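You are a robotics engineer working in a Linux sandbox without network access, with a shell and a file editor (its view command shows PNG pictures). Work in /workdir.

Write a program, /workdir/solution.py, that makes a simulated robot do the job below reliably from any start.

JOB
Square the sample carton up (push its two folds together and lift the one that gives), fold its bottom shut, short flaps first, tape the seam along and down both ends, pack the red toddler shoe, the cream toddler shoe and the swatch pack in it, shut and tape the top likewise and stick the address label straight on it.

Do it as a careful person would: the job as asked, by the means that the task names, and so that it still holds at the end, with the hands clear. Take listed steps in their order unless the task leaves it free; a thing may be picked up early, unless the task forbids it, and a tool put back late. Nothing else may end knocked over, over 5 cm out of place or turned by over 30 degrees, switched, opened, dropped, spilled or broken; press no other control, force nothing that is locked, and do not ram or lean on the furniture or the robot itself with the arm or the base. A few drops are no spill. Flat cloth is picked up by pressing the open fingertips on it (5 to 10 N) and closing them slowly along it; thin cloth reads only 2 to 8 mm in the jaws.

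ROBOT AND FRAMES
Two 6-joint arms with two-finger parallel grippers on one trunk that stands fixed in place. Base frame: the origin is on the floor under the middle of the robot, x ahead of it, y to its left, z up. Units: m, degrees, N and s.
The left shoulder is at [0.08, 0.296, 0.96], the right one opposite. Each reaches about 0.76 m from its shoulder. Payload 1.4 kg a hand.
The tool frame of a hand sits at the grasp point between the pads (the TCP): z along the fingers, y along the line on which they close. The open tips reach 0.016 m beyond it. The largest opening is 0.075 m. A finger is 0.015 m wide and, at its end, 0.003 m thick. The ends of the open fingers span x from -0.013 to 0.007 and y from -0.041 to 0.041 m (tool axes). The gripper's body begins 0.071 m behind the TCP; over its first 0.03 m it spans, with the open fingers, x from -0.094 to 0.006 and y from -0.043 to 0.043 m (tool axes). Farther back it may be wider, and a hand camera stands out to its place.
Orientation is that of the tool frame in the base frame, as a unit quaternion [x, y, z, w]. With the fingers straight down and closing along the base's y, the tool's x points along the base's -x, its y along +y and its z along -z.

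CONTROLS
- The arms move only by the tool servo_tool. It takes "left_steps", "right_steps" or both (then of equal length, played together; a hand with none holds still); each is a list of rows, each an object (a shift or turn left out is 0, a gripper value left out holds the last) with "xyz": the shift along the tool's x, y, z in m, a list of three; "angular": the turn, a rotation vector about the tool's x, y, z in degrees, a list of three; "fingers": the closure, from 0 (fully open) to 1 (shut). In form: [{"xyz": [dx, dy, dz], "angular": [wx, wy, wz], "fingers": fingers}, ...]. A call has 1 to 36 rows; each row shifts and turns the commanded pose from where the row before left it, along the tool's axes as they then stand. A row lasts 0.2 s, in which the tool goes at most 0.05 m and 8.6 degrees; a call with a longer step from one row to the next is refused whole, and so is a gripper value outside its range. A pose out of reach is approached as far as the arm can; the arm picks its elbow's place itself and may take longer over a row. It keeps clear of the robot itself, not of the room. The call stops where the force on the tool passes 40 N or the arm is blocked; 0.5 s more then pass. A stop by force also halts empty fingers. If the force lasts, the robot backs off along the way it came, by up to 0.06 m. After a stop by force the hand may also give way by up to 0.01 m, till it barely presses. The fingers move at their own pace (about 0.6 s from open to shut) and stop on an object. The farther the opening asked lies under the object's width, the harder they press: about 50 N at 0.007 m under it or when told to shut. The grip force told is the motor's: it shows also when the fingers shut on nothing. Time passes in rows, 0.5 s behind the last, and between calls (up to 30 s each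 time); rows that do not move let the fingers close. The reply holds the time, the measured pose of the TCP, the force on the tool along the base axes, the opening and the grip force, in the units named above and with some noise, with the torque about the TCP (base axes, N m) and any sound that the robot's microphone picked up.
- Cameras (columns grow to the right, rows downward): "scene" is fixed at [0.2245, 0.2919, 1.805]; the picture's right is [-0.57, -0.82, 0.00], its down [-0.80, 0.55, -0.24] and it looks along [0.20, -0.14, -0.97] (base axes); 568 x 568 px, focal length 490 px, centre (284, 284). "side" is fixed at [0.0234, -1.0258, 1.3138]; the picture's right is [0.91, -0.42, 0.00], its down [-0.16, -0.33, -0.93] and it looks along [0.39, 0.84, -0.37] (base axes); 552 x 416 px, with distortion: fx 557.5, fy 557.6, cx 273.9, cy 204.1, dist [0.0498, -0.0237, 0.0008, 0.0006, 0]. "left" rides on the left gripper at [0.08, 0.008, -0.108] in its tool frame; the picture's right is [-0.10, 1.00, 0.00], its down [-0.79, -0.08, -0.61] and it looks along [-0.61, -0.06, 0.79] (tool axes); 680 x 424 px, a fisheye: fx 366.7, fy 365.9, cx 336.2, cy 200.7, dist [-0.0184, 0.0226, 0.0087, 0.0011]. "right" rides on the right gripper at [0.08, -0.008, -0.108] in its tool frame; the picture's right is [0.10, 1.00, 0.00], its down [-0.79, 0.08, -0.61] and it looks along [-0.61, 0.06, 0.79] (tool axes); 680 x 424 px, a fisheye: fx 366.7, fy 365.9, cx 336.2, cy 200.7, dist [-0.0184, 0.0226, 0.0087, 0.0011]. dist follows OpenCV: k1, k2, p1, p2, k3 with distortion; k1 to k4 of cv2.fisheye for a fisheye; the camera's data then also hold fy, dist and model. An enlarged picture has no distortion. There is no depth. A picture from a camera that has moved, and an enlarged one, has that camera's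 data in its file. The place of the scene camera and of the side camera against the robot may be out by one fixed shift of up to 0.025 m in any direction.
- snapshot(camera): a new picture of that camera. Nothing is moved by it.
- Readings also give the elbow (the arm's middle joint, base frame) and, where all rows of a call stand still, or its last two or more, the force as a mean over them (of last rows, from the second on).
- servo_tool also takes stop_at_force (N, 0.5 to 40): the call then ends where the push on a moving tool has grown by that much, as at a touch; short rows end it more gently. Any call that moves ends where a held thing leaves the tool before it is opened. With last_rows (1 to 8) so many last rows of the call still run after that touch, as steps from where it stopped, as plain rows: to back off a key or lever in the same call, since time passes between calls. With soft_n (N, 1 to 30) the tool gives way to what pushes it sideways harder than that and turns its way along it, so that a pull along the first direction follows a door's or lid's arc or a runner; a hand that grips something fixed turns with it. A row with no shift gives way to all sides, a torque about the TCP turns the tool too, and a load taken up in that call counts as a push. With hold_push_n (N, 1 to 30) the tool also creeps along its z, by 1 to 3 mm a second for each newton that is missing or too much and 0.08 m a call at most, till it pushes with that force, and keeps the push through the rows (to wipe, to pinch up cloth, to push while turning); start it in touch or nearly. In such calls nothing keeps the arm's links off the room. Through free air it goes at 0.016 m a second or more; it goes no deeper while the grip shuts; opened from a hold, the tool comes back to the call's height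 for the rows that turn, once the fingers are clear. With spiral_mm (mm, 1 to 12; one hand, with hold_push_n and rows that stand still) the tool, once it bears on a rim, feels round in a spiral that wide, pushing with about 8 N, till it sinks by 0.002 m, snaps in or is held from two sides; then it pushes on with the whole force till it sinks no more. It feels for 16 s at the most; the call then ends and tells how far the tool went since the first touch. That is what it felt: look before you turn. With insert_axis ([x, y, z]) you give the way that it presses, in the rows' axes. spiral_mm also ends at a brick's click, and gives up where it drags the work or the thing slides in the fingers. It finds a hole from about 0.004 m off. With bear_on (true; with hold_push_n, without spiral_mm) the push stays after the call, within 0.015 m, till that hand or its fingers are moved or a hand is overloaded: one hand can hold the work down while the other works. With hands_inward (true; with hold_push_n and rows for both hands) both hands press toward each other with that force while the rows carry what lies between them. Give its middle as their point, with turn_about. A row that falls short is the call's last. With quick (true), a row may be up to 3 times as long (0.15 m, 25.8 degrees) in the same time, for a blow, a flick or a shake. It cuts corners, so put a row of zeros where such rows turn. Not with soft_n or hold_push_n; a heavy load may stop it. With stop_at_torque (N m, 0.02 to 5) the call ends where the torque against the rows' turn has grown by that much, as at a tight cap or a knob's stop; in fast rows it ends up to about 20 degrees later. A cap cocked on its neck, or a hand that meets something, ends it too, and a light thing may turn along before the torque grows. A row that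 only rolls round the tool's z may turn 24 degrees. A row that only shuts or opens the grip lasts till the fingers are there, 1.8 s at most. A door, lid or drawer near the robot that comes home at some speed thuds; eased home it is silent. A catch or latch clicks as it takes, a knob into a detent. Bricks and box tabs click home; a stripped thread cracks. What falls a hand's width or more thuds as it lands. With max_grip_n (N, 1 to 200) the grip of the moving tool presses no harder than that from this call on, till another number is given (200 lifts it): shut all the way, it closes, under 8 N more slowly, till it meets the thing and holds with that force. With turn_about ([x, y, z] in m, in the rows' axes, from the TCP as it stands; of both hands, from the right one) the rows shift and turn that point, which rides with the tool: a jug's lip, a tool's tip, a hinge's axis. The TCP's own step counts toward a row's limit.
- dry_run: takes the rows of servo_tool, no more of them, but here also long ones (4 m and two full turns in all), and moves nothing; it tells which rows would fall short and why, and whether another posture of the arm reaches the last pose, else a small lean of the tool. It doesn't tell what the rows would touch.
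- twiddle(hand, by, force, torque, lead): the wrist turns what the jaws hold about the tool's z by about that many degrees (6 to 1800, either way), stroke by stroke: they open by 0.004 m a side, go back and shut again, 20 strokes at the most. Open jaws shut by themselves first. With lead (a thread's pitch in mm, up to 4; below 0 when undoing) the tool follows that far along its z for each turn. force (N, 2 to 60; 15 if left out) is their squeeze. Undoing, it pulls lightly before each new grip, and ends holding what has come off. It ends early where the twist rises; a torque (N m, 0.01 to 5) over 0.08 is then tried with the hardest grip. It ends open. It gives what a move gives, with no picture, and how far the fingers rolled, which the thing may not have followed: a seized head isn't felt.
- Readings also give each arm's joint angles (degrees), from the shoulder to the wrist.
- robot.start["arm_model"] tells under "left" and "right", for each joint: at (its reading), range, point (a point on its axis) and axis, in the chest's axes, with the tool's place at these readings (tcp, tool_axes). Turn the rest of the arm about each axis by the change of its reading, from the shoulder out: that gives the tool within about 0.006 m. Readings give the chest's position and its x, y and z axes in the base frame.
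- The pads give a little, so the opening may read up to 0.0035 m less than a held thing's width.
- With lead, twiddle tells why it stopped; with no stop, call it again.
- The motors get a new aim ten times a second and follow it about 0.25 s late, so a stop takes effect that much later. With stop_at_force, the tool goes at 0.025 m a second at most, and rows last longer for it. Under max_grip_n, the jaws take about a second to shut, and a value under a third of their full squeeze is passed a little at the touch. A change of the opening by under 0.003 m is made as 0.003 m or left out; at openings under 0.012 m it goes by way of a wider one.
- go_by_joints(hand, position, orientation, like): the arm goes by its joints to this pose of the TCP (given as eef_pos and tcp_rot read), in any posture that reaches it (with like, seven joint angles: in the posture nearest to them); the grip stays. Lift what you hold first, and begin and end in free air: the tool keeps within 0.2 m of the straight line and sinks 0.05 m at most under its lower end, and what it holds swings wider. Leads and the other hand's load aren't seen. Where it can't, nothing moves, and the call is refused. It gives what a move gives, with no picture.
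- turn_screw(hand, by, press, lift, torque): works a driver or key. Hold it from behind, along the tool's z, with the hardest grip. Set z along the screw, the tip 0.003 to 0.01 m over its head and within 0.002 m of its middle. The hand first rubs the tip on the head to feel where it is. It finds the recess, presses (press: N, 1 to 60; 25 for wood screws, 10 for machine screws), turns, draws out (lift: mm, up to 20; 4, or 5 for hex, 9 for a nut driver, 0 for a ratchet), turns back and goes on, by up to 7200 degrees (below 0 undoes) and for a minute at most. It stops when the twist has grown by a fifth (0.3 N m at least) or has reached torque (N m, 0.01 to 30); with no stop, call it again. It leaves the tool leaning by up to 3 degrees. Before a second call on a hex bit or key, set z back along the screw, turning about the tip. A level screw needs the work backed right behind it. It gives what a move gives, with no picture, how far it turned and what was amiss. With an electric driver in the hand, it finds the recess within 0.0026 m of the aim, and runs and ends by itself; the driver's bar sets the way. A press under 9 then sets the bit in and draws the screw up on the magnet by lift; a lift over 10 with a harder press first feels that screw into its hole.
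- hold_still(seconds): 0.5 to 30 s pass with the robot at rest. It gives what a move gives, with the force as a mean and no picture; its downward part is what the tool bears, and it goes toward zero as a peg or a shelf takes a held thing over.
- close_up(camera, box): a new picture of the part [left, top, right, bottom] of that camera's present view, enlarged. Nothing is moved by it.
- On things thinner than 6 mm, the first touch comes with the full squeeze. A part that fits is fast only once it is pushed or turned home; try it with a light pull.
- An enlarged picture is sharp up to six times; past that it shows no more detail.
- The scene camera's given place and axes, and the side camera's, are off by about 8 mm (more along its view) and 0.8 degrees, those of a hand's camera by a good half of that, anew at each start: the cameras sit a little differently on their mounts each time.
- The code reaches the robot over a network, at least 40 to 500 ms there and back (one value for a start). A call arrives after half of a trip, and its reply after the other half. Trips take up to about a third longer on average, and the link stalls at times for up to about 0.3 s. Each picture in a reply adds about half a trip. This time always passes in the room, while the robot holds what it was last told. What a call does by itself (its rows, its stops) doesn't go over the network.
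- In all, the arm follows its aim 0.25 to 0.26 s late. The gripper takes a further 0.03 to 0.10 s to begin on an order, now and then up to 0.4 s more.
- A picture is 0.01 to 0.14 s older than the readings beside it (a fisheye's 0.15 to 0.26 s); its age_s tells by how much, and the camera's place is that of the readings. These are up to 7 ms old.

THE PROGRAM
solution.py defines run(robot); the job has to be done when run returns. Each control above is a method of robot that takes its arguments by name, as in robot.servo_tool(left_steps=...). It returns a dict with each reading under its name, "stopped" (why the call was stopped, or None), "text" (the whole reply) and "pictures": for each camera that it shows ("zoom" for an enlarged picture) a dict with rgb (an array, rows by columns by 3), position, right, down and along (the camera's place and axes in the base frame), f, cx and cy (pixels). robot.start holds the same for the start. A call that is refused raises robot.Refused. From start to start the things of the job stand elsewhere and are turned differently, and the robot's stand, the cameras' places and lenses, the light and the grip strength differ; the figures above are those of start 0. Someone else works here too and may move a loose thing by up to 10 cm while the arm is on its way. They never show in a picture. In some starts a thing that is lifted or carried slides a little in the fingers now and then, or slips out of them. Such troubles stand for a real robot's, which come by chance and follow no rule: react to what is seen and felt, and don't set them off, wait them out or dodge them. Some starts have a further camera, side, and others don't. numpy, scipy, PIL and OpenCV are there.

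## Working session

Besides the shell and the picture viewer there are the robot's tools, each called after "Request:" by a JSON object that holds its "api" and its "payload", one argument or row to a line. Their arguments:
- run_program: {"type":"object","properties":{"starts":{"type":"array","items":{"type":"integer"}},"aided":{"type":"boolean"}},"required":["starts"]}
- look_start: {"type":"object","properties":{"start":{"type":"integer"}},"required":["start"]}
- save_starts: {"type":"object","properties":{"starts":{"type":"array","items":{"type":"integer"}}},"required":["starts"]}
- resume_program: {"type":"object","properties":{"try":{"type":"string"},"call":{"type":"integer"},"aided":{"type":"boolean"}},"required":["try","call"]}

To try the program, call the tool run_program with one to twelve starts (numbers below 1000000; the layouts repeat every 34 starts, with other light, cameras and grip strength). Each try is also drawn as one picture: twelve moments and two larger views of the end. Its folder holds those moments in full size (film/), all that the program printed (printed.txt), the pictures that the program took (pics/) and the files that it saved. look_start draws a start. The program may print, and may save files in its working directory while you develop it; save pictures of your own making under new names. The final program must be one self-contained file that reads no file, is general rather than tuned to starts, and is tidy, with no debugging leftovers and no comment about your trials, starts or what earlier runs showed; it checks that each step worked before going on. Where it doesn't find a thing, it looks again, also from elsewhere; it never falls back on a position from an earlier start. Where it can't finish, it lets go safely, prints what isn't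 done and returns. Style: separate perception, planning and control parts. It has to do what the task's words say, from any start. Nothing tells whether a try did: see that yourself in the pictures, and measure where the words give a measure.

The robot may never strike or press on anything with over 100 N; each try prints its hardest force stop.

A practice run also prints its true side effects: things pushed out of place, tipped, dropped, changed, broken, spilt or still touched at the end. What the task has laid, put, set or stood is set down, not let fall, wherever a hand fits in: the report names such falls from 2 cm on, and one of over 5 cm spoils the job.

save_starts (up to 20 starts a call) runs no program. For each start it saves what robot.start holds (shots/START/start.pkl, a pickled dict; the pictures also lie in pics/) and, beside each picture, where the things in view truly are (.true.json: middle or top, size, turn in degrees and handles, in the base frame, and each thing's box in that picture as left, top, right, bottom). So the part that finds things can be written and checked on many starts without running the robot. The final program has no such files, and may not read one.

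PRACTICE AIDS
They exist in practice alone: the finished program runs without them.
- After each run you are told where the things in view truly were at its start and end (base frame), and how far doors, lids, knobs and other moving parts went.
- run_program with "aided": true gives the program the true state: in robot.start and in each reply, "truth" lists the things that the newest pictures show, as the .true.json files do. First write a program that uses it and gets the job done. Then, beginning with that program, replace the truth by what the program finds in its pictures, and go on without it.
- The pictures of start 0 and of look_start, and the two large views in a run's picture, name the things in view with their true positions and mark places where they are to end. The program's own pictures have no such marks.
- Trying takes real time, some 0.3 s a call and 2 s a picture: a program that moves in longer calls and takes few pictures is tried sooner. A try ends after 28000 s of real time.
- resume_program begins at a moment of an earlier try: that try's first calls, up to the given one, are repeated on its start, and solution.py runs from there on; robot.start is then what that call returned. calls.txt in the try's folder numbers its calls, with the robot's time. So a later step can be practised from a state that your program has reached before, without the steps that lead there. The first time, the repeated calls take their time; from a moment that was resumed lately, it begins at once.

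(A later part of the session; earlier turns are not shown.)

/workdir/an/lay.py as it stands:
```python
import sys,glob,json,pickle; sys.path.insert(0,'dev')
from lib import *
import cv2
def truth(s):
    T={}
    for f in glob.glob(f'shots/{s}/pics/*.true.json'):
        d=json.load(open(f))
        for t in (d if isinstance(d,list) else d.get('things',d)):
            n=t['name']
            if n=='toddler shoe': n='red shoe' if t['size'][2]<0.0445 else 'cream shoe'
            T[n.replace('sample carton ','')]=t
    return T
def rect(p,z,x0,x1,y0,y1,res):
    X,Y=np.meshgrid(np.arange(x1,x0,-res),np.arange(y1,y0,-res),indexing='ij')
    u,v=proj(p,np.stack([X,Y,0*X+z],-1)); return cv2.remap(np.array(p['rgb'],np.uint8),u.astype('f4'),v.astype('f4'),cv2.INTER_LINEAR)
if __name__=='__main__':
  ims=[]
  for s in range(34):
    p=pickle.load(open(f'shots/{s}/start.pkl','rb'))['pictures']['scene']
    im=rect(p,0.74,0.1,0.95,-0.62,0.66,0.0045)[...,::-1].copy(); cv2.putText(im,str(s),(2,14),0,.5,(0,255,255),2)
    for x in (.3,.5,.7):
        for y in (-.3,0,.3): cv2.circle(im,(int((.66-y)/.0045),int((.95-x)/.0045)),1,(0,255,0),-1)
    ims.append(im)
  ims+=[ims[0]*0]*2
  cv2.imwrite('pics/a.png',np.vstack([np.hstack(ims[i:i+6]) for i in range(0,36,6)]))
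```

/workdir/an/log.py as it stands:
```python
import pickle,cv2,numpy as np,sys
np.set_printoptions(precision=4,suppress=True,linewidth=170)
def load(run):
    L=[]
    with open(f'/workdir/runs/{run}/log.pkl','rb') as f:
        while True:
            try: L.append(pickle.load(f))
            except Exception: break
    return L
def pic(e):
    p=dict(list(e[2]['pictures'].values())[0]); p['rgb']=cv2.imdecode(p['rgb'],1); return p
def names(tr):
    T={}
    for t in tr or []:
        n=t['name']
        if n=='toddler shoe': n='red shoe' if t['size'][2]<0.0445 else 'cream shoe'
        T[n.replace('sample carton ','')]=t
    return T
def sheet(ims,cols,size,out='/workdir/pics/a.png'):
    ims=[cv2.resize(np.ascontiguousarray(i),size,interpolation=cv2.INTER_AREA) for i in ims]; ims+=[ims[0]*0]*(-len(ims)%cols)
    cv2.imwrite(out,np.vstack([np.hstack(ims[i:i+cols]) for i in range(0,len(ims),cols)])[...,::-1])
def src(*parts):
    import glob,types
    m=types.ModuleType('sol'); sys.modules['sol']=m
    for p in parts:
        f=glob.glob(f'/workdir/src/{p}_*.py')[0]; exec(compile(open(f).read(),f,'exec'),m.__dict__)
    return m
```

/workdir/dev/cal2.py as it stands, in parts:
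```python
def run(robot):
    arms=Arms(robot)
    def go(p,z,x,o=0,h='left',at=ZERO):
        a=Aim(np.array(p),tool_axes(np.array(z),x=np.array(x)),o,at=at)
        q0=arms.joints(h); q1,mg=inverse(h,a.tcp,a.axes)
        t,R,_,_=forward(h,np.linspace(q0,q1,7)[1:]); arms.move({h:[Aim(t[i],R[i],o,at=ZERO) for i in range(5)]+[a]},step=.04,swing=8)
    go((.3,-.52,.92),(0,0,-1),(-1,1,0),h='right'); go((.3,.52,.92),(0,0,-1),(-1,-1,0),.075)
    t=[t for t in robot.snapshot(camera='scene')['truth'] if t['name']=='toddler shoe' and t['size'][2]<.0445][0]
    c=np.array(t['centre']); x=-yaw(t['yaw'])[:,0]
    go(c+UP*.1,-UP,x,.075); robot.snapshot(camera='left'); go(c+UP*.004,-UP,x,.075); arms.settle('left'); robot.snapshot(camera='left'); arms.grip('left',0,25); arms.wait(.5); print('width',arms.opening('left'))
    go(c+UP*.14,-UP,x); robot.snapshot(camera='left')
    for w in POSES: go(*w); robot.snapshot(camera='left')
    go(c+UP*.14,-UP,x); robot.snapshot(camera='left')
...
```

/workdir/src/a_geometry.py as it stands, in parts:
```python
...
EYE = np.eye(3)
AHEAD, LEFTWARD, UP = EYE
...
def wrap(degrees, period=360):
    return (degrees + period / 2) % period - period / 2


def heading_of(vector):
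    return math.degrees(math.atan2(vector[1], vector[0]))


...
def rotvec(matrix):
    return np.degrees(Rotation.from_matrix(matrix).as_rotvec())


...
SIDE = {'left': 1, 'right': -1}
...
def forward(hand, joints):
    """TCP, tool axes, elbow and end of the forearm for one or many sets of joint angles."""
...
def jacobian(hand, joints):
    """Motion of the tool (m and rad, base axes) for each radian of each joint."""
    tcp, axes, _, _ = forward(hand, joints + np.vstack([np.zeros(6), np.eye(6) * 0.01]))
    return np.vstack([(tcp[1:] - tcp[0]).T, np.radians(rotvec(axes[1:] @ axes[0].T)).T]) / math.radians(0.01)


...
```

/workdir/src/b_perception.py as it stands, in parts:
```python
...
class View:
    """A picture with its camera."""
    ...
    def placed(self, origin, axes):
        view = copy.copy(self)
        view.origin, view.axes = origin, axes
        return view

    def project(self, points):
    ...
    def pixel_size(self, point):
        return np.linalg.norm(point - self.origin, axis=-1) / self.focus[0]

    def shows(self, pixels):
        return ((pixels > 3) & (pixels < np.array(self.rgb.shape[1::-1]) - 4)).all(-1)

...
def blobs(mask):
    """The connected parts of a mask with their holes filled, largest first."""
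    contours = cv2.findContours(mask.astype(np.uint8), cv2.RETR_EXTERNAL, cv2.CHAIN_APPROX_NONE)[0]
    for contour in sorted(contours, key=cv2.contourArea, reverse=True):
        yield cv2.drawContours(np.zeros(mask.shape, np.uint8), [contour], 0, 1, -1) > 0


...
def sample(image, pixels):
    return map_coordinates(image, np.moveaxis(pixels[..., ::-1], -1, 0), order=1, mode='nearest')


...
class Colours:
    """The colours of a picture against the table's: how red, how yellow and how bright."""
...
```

Request:
{"api": "run_program", "payload": {
  "starts": [27,33,16],
  "aided": true
}}

```text
start 27: the program ran to its end; ended at 86 s after 41 calls; force stops 0; side effects: none; picture: runs/037_start27/film.png
truly, at the start (base frame, m): sample carton middle [0.443, 0.054, 0.742], turned -80.0 degrees; toddler shoe middle [0.359, 0.35, 0.762], turned 5.0 degrees; sample carton inside top [0.399, 0.047, 0.828], turned -80.0 degrees; toddler shoe middle [0.312, 0.502, 0.763], turned 77.0 degrees; swatch pack middle [0.59, 0.419, 0.752], turned -163.0 degrees; address label middle [0.479, -0.322, 0.815], turned -87.0 degrees; red tape gun middle [0.448, 0.237, 0.769], turned 13.0 degrees; label feeder middle [0.505, -0.321, 0.777], turned -87.0 degrees; sample carton left bottom flap middle [0.349, 0.073, 0.749], turned to 0.0 degrees (shut 90.0, open 0.0); sample carton left wall middle [0.437, 0.089, 0.749], turned to 2.0 degrees (shut 90.0, open 0.0); sample carton back bottom flap middle [0.381, -0.129, 0.752], turned to 0.0 degrees (shut 90.0, open 0.0); sample carton front bottom flap middle [0.351, 0.038, 0.742], turned to 0.0 degrees (shut 90.0, open 0.0); sample carton left top flap middle [0.526, 0.105, 0.749], turned to 0.0 degrees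 (shut 90.0, open 0.0); sample carton back wall middle [0.473, -0.113, 0.752], turned to 178.0 degrees (shut 90.0, open 0.0); sample carton front top flap middle [0.536, 0.071, 0.742], turned to 0.0 degrees (shut 90.0, open 0.0); cream jar middle [0.346, -0.742, 0.763], turned -87.0 degrees
truly, at the end (base frame, m): toddler shoe middle [0.305, 0.289, 0.762], turned 4.0 degrees; sample carton inside top [0.399, 0.047, 0.828], turned -80.0 degrees; toddler shoe middle [0.312, 0.502, 0.763], turned 77.0 degrees; swatch pack middle [0.59, 0.419, 0.752], turned -163.0 degrees; address label middle [0.479, -0.322, 0.815], turned -87.0 degrees; red tape gun middle [0.448, 0.237, 0.769], turned 13.0 degrees; cream jar middle [0.346, -0.742, 0.763], turned -87.0 degrees; sample carton left wall middle [0.437, 0.089, 0.749], turned to 2.0 degrees (shut 90.0, open 0.0); label feeder middle [0.505, -0.321, 0.777], turned -87.0 degrees; sample carton left bottom flap middle [0.349, 0.073, 0.749], turned to 0.0 degrees (shut 90.0, open 0.0); buffing brush middle [0.424, -0.774, 0.761], turned -83.0 degrees; sample carton left top flap middle [0.526, 0.105, 0.749], turned to 0.0 degrees (shut 90.0, open 0.0); cream jar middle [0.349, -0.822, 0.763], turned -87.0 degrees; sample carton front bottom flap middle [0.351, 0.038, 0.742], turned to 0.0 degrees (shut 90.0, open 0.0); sample carton front top flap middle [0.536, 0.071, 0.742], turned to 0.0 degrees (shut 90.0, open 0.0); sample carton right bottom flap middle [0.391, -0.163, 0.745], turned to -0.0 degrees (shut 90.0, open 0.0)
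truly, parts that move: sample carton left bottom flap turns from 90 (shut) to 0 (open) degrees: 0 at the start, 0 to 0 on the way, 0 at the end; sample carton left wall turns from 90 (shut) to 0 (open) degrees: 2 at the start, 2 to 2 on the way, 2 at the end; sample carton back bottom flap turns from 90 (shut) to 0 (open) degrees: 0 at the start, 0 to 0 on the way, 0 at the end; sample carton front bottom flap turns from 90 (shut) to 0 (open) degrees: 0 at the start, 0 to 0 on the way, 0 at the end; sample carton left top flap turns from 90 (shut) to 0 (open) degrees: 0 at the start, 0 to 0 on the way, 0 at the end; sample carton back wall turns from 90 (shut) to 0 (open) degrees: 178 at the start, 178 to 178 on the way, 178 at the end; sample carton front top flap turns from 90 (shut) to 0 (open) degrees: 0 at the start, 0 to 0 on the way, 0 at the end; sample carton back top flap turns from 90 (shut) to 0 (open) degrees: 0 at the start, 0 to 0 on the way, 0 at the end
width 0.0009

start 33: the program ran to its end; ended at 81 s after 41 calls; force stops 0; side effects: parcel red shoe is still touched; picture: runs/037_start33/film.png
truly, at the start (base frame, m): toddler shoe middle [0.411, 0.279, 0.762], turned -3.0 degrees; sample carton inside top [0.409, -0.027, 0.828], turned -95.0 degrees; toddler shoe middle [0.394, 0.431, 0.763], turned 3.0 degrees; swatch pack middle [0.647, 0.357, 0.752], turned 126.0 degrees; address label middle [0.384, -0.416, 0.815], turned -95.0 degrees; label feeder middle [0.41, -0.418, 0.777], turned -95.0 degrees; red tape gun middle [0.484, 0.156, 0.769], turned 5.0 degrees; sample carton right bottom flap middle [0.345, -0.227, 0.745], turned to -0.0 degrees (shut 90.0, open 0.0); sample carton left bottom flap middle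 [0.367, 0.012, 0.749], turned to 0.0 degrees (shut 90.0, open 0.0); sample carton back bottom flap middle [0.345, -0.192, 0.752], turned to 0.0 degrees (shut 90.0, open 0.0); sample carton right wall middle [0.435, -0.235, 0.745], turned to 2.0 degrees (shut 90.0, open 0.0); sample carton left wall middle [0.456, 0.004, 0.749], turned to 2.0 degrees (shut 90.0, open 0.0); sample carton front bottom flap middle [0.36, -0.022, 0.742], turned to 0.0 degrees (shut 90.0, open 0.0); sample carton back wall middle [0.438, -0.2, 0.752], turned to 178.0 degrees (shut 90.0, open 0.0); sample carton left top flap middle [0.546, -0.004, 0.749], turned to 0.0 degrees (shut 90.0, open 0.0); sample carton back top flap middle [0.532, -0.208, 0.752], turned to 0.0 degrees (shut 90.0, open 0.0)
truly, at the end (base frame, m): sample carton middle [0.453, -0.031, 0.742], turned -95.0 degrees; toddler shoe middle [0.417, 0.281, 0.9], turned -4.0 degrees; sample carton inside top [0.409, -0.027, 0.828], turned -95.0 degrees; toddler shoe middle [0.394, 0.431, 0.763], turned 3.0 degrees; swatch pack middle [0.647, 0.357, 0.752], turned 126.0 degrees; address label middle [0.384, -0.416, 0.815], turned -95.0 degrees; label feeder middle [0.41, -0.418, 0.777], turned -95.0 degrees; red tape gun middle [0.484, 0.156, 0.769], turned 5.0 degrees; sample carton left bottom flap middle [0.367, 0.012, 0.749], turned to 0.0 degrees (shut 90.0, open 0.0); sample carton left wall middle [0.456, 0.004, 0.749], turned to 2.0 degrees (shut 90.0, open 0.0); sample carton right bottom flap middle [0.345, -0.227, 0.745], turned to -0.0 degrees (shut 90.0, open 0.0); cream jar middle [0.252, -0.801, 0.763], turned -95.0 degrees; sample carton right wall middle [0.435, -0.235, 0.745], turned to 2.0 degrees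 (shut 90.0, open 0.0); sample carton front bottom flap middle [0.36, -0.022, 0.742], turned to 0.0 degrees (shut 90.0, open 0.0); sample carton left top flap middle [0.546, -0.004, 0.749], turned to 0.0 degrees (shut 90.0, open 0.0); sample carton back bottom flap middle [0.345, -0.192, 0.752], turned to 0.0 degrees (shut 90.0, open 0.0)
truly, parts that move: sample carton right bottom flap turns from 90 (shut) to 0 (open) degrees: -0 at the start, -0 to -0 on the way, -0 at the end; sample carton left bottom flap turns from 90 (shut) to 0 (open) degrees: 0 at the start, 0 to 0 on the way, 0 at the end; sample carton back bottom flap turns from 90 (shut) to 0 (open) degrees: 0 at the start, 0 to 0 on the way, 0 at the end; sample carton right wall turns from 90 (shut) to 0 (open) degrees: 2 at the start, 2 to 2 on the way, 2 at the end; sample carton left wall turns from 90 (shut) to 0 (open) degrees: 2 at the start, 2 to 2 on the way, 2 at the end; sample carton front bottom flap turns from 90 (shut) to 0 (open) degrees: 0 at the start, 0 to 0 on the way, 0 at the end; sample carton back wall turns from 90 (shut) to 0 (open) degrees: 178 at the start, 178 to 178 on the way, 178 at the end; sample carton left top flap turns from 90 (shut) to 0 (open) degrees: 0 at the start, 0 to 0 on the way, 0 at the end
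width 0.038

start 16: the program ran to its end; ended at 86 s after 43 calls; force stops 0; side effects: parcel red shoe is still touched; picture: runs/037_start16/film.png
truly, at the start (base frame, m): sample carton middle [0.426, -0.048, 0.742], turned -88.0 degrees; toddler shoe middle [0.346, 0.286, 0.762], turned 3.0 degrees; sample carton inside top [0.381, -0.049, 0.828], turned -88.0 degrees; toddler shoe middle [0.28, 0.42, 0.763], turned 75.0 degrees; swatch pack middle [0.546, 0.348, 0.752], turned -28.0 degrees; address label middle [0.436, -0.432, 0.815], turned -95.0 degrees; red tape gun middle [0.432, 0.157, 0.769], turned 11.0 degrees; label feeder middle [0.462, -0.435, 0.777], turned -95.0 degrees; sample carton left bottom flap middle [0.335, -0.015, 0.749], turned to 0.0 degrees (shut 90.0, open 0.0); sample carton left wall middle [0.425, -0.012, 0.749], turned to 2.0 degrees (shut 90.0, open 0.0); sample carton right bottom flap middle [0.342, -0.255, 0.745], turned to -0.0 degrees (shut 90.0, open 0.0); sample carton front bottom flap middle [0.332, -0.05, 0.742], turned to 0.0 degrees (shut 90.0, open 0.0); sample carton back bottom flap middle [0.337, -0.22, 0.752], turned to 0.0 degrees (shut 90.0, open 0.0); sample carton left top flap middle [0.515, -0.01, 0.749], turned to 0.0 degrees (shut 90.0, open 0.0); sample carton right wall middle [0.431, -0.253, 0.745], turned to 2.0 degrees (shut 90.0, open 0.0); sample carton back wall middle [0.43, -0.217, 0.752], turned to 178.0 degrees (shut 90.0, open 0.0)
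truly, at the end (base frame, m): sample carton middle [0.426, -0.048, 0.742], turned -88.0 degrees; toddler shoe middle [0.35, 0.288, 0.896], turned 4.0 degrees; sample carton inside top [0.381, -0.049, 0.828], turned -88.0 degrees; toddler shoe middle [0.28, 0.42, 0.763], turned 75.0 degrees; swatch pack middle [0.546, 0.348, 0.752], turned -28.0 degrees; address label middle [0.436, -0.432, 0.815], turned -95.0 degrees; red tape gun middle [0.432, 0.157, 0.769], turned 11.0 degrees; label feeder middle [0.462, -0.435, 0.777], turned -95.0 degrees; cream jar middle [0.304, -0.805, 0.763], turned -89.0 degrees; sample carton right bottom flap middle [0.342, -0.255, 0.745], turned to -0.0 degrees (shut 90.0, open 0.0); sample carton left bottom flap middle [0.335, -0.015, 0.749], turned to 0.0 degrees (shut 90.0, open 0.0); sample carton left wall middle [0.425, -0.012, 0.749], turned to 2.0 degrees (shut 90.0, open 0.0); sample carton right wall middle [0.431, -0.253, 0.745], turned to 2.0 degrees (shut 90.0, open 0.0); sample carton back bottom flap middle [0.337, -0.22, 0.752], turned to 0.0 degrees (shut 90.0, open 0.0); buffing brush middle [0.382, -0.839, 0.761], turned -85.0 degrees; sample carton front bottom flap middle [0.332, -0.05, 0.742], turned to 0.0 degrees (shut 90.0, open 0.0)
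truly, parts that move: sample carton left bottom flap turns from 90 (shut) to 0 (open) degrees: 0 at the start, 0 to 0 on the way, 0 at the end; sample carton left wall turns from 90 (shut) to 0 (open) degrees: 2 at the start, 2 to 2 on the way, 2 at the end; sample carton right bottom flap turns from 90 (shut) to 0 (open) degrees: -0 at the start, -0 to -0 on the way, -0 at the end; sample carton front bottom flap turns from 90 (shut) to 0 (open) degrees: 0 at the start, 0 to 0 on the way, 0 at the end; sample carton back bottom flap turns from 90 (shut) to 0 (open) degrees: 0 at the start, 0 to 0 on the way, 0 at the end; sample carton left top flap turns from 90 (shut) to 0 (open) degrees: 0 at the start, 0 to 0 on the way, 0 at the end; sample carton right wall turns from 90 (shut) to 0 (open) degrees: 2 at the start, 2 to 2 on the way, 2 at the end; sample carton back wall turns from 90 (shut) to 0 (open) degrees: 178 at the start, 178 to 178 on the way, 178 at the end
width 0.0371
```

```bash
cd /workdir/an; cat > c5.py <<'E'
from log import *
globals().update({k:v for k,v in src('a').__dict__.items() if k[0]!='_'})
for e in load('037_start27')[:8]:
    t=names(e[2].get('truth')).get('red shoe'); print(e[0],e[2].get('left_eef_pos'),t and t['centre'],e[2]['text'][-60:].replace('\n','|') if 'heard' in e[2]['text'] else '')
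for st in (33,16):
    L=load(f'037_start{st}'); D=[]
    for e in L:
        if 'time' in e[2]: r=e[2]
        t=names(e[2].get('truth')).get('red shoe')
        if e[0]=='snapshot' and t and t['centre'][2]>.8:
            R=Rotation.from_quat(r['left_tcp_rot']).as_matrix(); q=np.delete(r['left_joint angles'],2); d=(np.array(t['centre'])-r['left_eef_pos'])*1000
            D.append((R,q,d,t))
    A=np.vstack([R for R,q,d,t in D]); y=np.concatenate([d for R,q,d,t in D]); J=np.vstack([jacobian('left',q)[:3]*17.45 for R,q,d,t in D]); I=np.vstack([EYE]*len(D))
    for n,M in (('tool',A),('base',I),('tool+base',np.hstack([A,I])),('tool+joints',np.hstack([A,J[:,:5]])),('all',np.hstack([A,I,J[:,:5]]))):
        x=np.linalg.lstsq(M,y,rcond=None)[0]; e=(y-M@x).reshape(-1,3); print(st,n,x.round(1),'rms',e.std(0).round(1),'max',np.abs(e).max().round(1))
    for R,q,d,t in D: print('   ',q.round().astype(int),d.round().astype(int),(R.T@d).round().astype(int),round(wrap(t['yaw']-heading_of(R[:,0]),180)),round(t['tilt']-math.degrees(math.acos(-R[2,2]))))
E
python3 c5.py
```

```text
start [0.3285, 0.2814, 0.9993] [0.359, 0.35, 0.762] 
servo_tool [0.3285, 0.2816, 0.9993] [0.359, 0.35, 0.762] 
servo_tool [0.3001, 0.5216, 0.9196] [0.359, 0.35, 0.762] 
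snapshot None [0.359, 0.35, 0.762] 
servo_tool [0.3589, 0.3457, 0.8623] [0.359, 0.35, 0.762] 
snapshot None [0.359, 0.35, 0.762] 
servo_tool [0.3588, 0.351, 0.7667] [0.305, 0.289, 0.762] 
snapshot None [0.305, 0.289, 0.762] 
33 tool [-1.1  2.5 10. ] rms [1.9 3.9 5.4] max 11.2
33 base [ 5.7  1.1 -9.1] rms [3.9 4.5 3.6] max 8.4
33 tool+base [ 0.   2.2  4.1  4.2  0.7 -6.2] rms [2.7 3.6 4.2] max 7.6
33 tool+joints [-2.5  1.3  5.6 -0.1  2.  -2.3  2.6  0.7] rms [1.9 3.1 1.6] max 7.8
33 all [-2.4  2.7  5.2  9.2 -1.2  1.2  0.1  0.9 -0.4  2.5  0.5] rms [1.1 1.2 1.2] max 2.4
    [ 3 30 86 65 90  1] [ 1  1 -5] [-1  1  5] 1 0
    [28 29 91 60 90 28] [ 4  6 -7] [-4  6  7] -2 1
    [ 37  26  96  58  90 -53] [ 5  5 -7] [5 5 7] -1 3
    [ 24  19 105  56  90  97] [-1  5 -8] [-5  3  8] -2 4
    [37 62 31 84 90 37] [  4  10 -10] [-3 10 10] -2 0
    [-36  20 103  57  90 -35] [ 5 -5 -7] [-5 -5  7] -1 7
    [ 0 64 29 84 89  0] [ -1   2 -11] [ 1  3 11] -2 4
    [ -1  -3 144 -15  90  -1] [ 9  1 -9] [ 2  1 12] -2 0
    [ 10  16 126   2  44  36] [  9  -1 -12] [-6  9 10] 1 4
    [ 35  17  85  46  60 -50] [  6  -1 -11] [7 4 9] -1 -1
    [ 45  38  89   3  85 -57] [  9  -1 -12] [ 9  0 13] -1 -6
    [ 18  21 125 -25  77 -80] [  8  -6 -12] [ 1 -6 15] -2 -7
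    [  5  26 120 -26  66  93] [  9  -2 -17] [-7 10 16] 2 3
    [  47   11  150  -64  119 -108] [ 14  -7 -11] [-5 -7 16] -3 -8
    [ 24  28  96  45 134  11] [ 7  6 -1] [-4  4  7] -3 -4
    [ 3 28 86 65 90  0] [ 4  2 -6] [-4  2  6] -1 5
16 tool [-5.6  1.9  3.1] rms [1.2 1.3 1.8] max 4.2
16 base [ 3.4 -1.6 -1.5] rms [2.9 4.1 3.6] max 7.1
16 tool+base [-5.7  3.   2.5 -0.5 -1.8 -0.6] rms [1.1 1.4 1.7] max 3.5
16 tool+joints [-5.   2.   2.7  0.8 -0.2  0.4 -0.7  1.5] rms [0.9 0.7 0.8] max 2.0
16 all [-5.2  2.1  2.7 -0.4 -1.8  1.   0.6 -0.1  0.5 -0.8  1.7] rms [0.6 0.8 0.8] max 1.9
    [  2  15 105  60  90   6] [ 5  3 -3] [-5  3  4] 1 1
    [29 28 92 60 90 29] [ 6  1 -4] [-6  1  4] 1 0
    [ 36  26  97  57  90 -54] [ 3 -6 -3] [-6  3  3] 2 1
    [ 24  19 106  55  90  97] [-1  5 -4] [-4  2  4] 2 3
    [37 63 30 86 90 37] [ 7  1 -5] [-7  1  5] 1 2Traceback (most recent call last):
  File "/workdir/an/c5.py", line 16, in <module>
    for R,q,d,t in D: print('   ',q.round().astype(int),d.round().astype(int),(R.T@d).round().astype(int),round(wrap(t['yaw']-heading_of(R[:,0]),180)),round(t['tilt']-math.degrees(math.acos(-R[2,2]))))
                                                                                                                                                                                    ~~~~~~~~~^^^^^^^^^
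ValueError: math domain error
```

```bash
cd /workdir/an; cat > c6.py <<'E'
from log import *
globals().update({k:v for k,v in src('a').__dict__.items() if k[0]!='_'})
for run in ('037_start33','036_start27'):
  for h in SIDE:
    E=[]
    for e in load(run):
        r=e[2]
        if 'time' in r:
            p,R,_,_=forward(h,np.delete(r[h+'_joint angles'],2)); E.append(np.r_[(p-r[h+'_eef_pos'])*1000,rotvec(R@Rotation.from_quat(r[h+'_tcp_rot']).as_matrix().T)])
    print(run,h,np.mean(E,0).round(1),np.std(E,0).round(1))
for st in (33,16):
    L=load(f'037_start{st}'); D=[]
    for e in L:
        if 'time' in e[2]: r=e[2]
        t=names(e[2].get('truth')).get('red shoe')
        if e[0]=='snapshot' and t and t['centre'][2]>.8:
            R=Rotation.from_quat(r['left_tcp_rot']).as_matrix(); q=np.delete(r['left_joint angles'],2); d=(np.array(t['centre'])-r['left_eef_pos'])*1000
            D.append((R,q,d,t))
    A=np.vstack([R for R,q,d,t in D]); y=np.concatenate([d for R,q,d,t in D]); J=np.vstack([jacobian('left',q)[:3]*17.45 for R,q,d,t in D])
    def sag(q):
        Jq=jacobian('left',q); R=forward('left',q)[1]; tau=Jq.T@np.r_[-UP,np.cross(R@[-.04,0,-.11],-UP)]
        return np.column_stack([Jq[:3,:3]@tau[:3]/.4,Jq[:3,3:]@tau[3:]/.1,Jq[:3,3:]@np.tanh(tau[3:]/.01)])*17.45
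    G=np.vstack([sag(q) for R,q,d,t in D])
    for n,M in (('tool+joints',np.hstack([A,J[:,:5]])),('+sag',np.hstack([A,J[:,:5],G]))):
        x=np.linalg.lstsq(M,y,rcond=None)[0]; e=(y-M@x).reshape(-1,3); print(st,n,x.round(1),'rms',e.std(0).round(1),'max',np.abs(e).max().round(1))
    print([ (R.T@v).round().astype(int).tolist() for (R,q,d,t),v in zip(D,e)])
E
python3 c6.py
```

```text
037_start33 left [-0.   0.  -0.1  0.  -0.   0. ] [0.2 0.3 0.3 0.1 0.1 0.1]
037_start33 right [-0.4  0.4 -0.   0.1  0.  -0. ] [0.2 0.1 0.  0.  0.  0. ]
036_start27 left [-0.1 -0.1 -0.  -0.   0.  -0. ] [0.2 0.2 0.3 0.1 0.  0.1]
036_start27 right [-0.1 -0.  -0.  -0.   0.   0. ] [0.2 0.2 0.3 0.  0.  0.1]
33 tool+joints [-2.5  1.3  5.6 -0.1  2.  -2.3  2.6  0.7] rms [1.9 3.1 1.6] max 7.8
33 +sag [-2.3  1.6  6.7 -0.2  2.1 -2.1  2.5  0.6 -0.3  0.9 -0.2] rms [1.7 3.2 1.4] max 8.3
[[1, -3, -2], [-1, 2, 0], [4, 2, -1], [0, 2, 0], [-3, 3, -1], [-4, -8, 1], [-1, -2, 1], [0, -3, 1], [0, 3, 0], [4, 2, 1], [3, 3, 1], [-3, 0, 1], [3, 1, 1], [2, 0, 1], [-2, 2, -2], [-2, -2, -1]]
16 tool+joints [-5.   2.   2.7  0.8 -0.2  0.4 -0.7  1.5] rms [0.9 0.7 0.8] max 2.0
16 +sag [-5.1  1.9  2.1  0.8 -0.1  0.3 -0.6  1.6  0.1 -0.5  0.1] rms [0.9 0.7 0.7] max 1.9
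[[1, 0, 0], [0, -1, 0], [0, 1, 1], [1, 0, 0], [-2, 2, 1], [1, 0, 1], [0, -1, -1], [-1, -1, -1], [-2, 0, 0], [1, 0, 0], [1, 1, 0], [-1, -1, 0], [1, 0, 0], [0, 0, 1], [0, 1, -2], [1, -1, 1]]
```

```bash
cd /workdir
cd an; cat > c7.py <<'E'
from log import *
import os; os.chdir('..'); sys.path.insert(0,'an')
from lay import truth
globals().update({k:v for k,v in src('a','b').__dict__.items() if k[0]!='_'})
ims=[];ims2=[];ims3=[]
for s in (0,2,7,18,24,33,31,30,22,20):
    v=View(pickle.load(open(f'shots/{s}/start.pkl','rb'))['pictures']['scene']); c=v.project(np.array(truth(s)['cream shoe']['centre'])).astype(int); r=int(.1/v.pixel_size(np.array([.4,.4,.76])))
    im=v.rgb[max(c[1]-r,0):c[1]+r,max(c[0]-r,0):c[0]+r]; C=Colours(im,np.median(im.reshape(-1,3),0)); g=lambda a:np.dstack([np.clip(a*1200+60,0,255).astype('u1')]*3)
    ims.append(im); ims2.append(g(C.yellow))
sheet(ims+ims2,10,(150,150))
for st in (12,33):
    L=load(f'036_start{st}'); P=np.array([[.45,-.15,.75]])
    print([sample(View(pic(e)).rgb[...,1].astype(float),View(pic(e)).project(P+np.random.rand(200,3)*[.03,.03,0])).mean().round() for e in L[1:] if e[2]['pictures'] and e[1]['camera']=='scene' and View(pic(e)).shows(View(pic(e)).project(P)).all()])
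    print([sample(View(pic(e)).rgb[...,1].astype(float),View(pic(e)).project(P+np.random.rand(200,3)*[.03,.03,0])).mean().round() for e in L[1:] if e[2]['pictures'] and e[1]['camera']=='right' and View(pic(e)).shows(View(pic(e)).project(P)).all()])
# finger tips
for h in SIDE:
    A=[]
    for s in range(34):
        d=pickle.load(open(f'shots/{s}/start.pkl','rb')); v=View(d['pictures'][h]); R=Rotation.from_quat(d[h+'_tcp_rot']).as_matrix(); t=np.array(d[h+'_eef_pos'])
        v=v.placed(R.T@(v.origin-t),R.T@v.axes); g=cv2.GaussianBlur(v.rgb.max(2),(0,0),1); row=[]
        for y in (-.039,.039):
            u=v.project(np.array([.005,y,.016])).astype(int); w=g[u[1]-45:u[1]+70,u[0]-50:u[0]+50]; m=next(blobs(w<cv2.threshold(w,0,255,cv2.THRESH_OTSU)[0]*.8)); ys,xs=np.nonzero(m); k=ys<ys.min()+3
            row+=[xs[k].mean()-50+u[0],ys.min()-45+u[1]] if 0<ys.min() and k.sum()<25 else [np.nan]*2
        A.append(row)
    A=np.array(A); A=A[~np.isnan(A).any(1)]; m=A.mean(0); print(h,len(A),m.round(1),A.std(0).round(1),(A[:,2]-A[:,0]).std().round(1),v.origin)
    print(least_squares(lambda x:v.project(np.array([[x[0],x[1]-.039,x[2]],[x[0],x[1]+.039,x[2]]])).ravel()-m,[0,0,.016]).x)
E
python3 c7.py | sed 's/np.float64//g'
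```

```text
[(131.0), (131.0), (115.0), (108.0), (125.0), (85.0), (38.0), (55.0)]
[(122.0), (87.0), (121.0), (141.0)]
[(153.0), (155.0), (114.0), (113.0), (147.0), (72.0), (140.0), (97.0)]
[(97.0), (88.0), (112.0), (147.0)]
left 20 [233.5 166.2 432.3 151.4] [11.5 11.2 11.2  9.6] 15.5 [ 0.0799  0.0076 -0.1086]
[ 0.0082 -0.0011  0.0111]
right 25 [234.6 151.2 428.5 167. ] [15.1  8.5 12.3 10.2] 15.0 [ 0.0786 -0.0073 -0.1084]
[ 0.0048 -0.0013  0.0146]
```

View /workdir/pics/a.png

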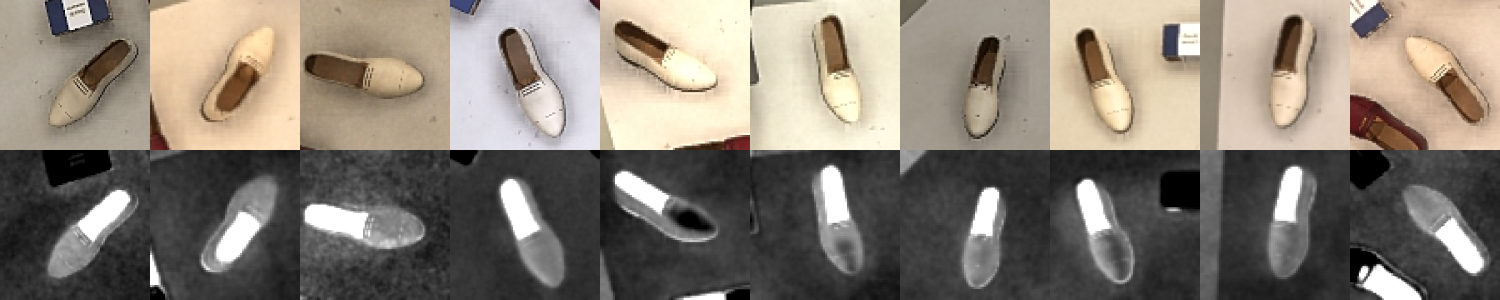

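```bash
cd /workdir/an; python3 - <<'E'
from log import *
L=load('032_start5'); ims=[pic(e)['rgb'] for e in L[85:] if e[0]=='close_up']
sheet(ims[:4],4,(420,380))
E
```

```text
(no output)
```

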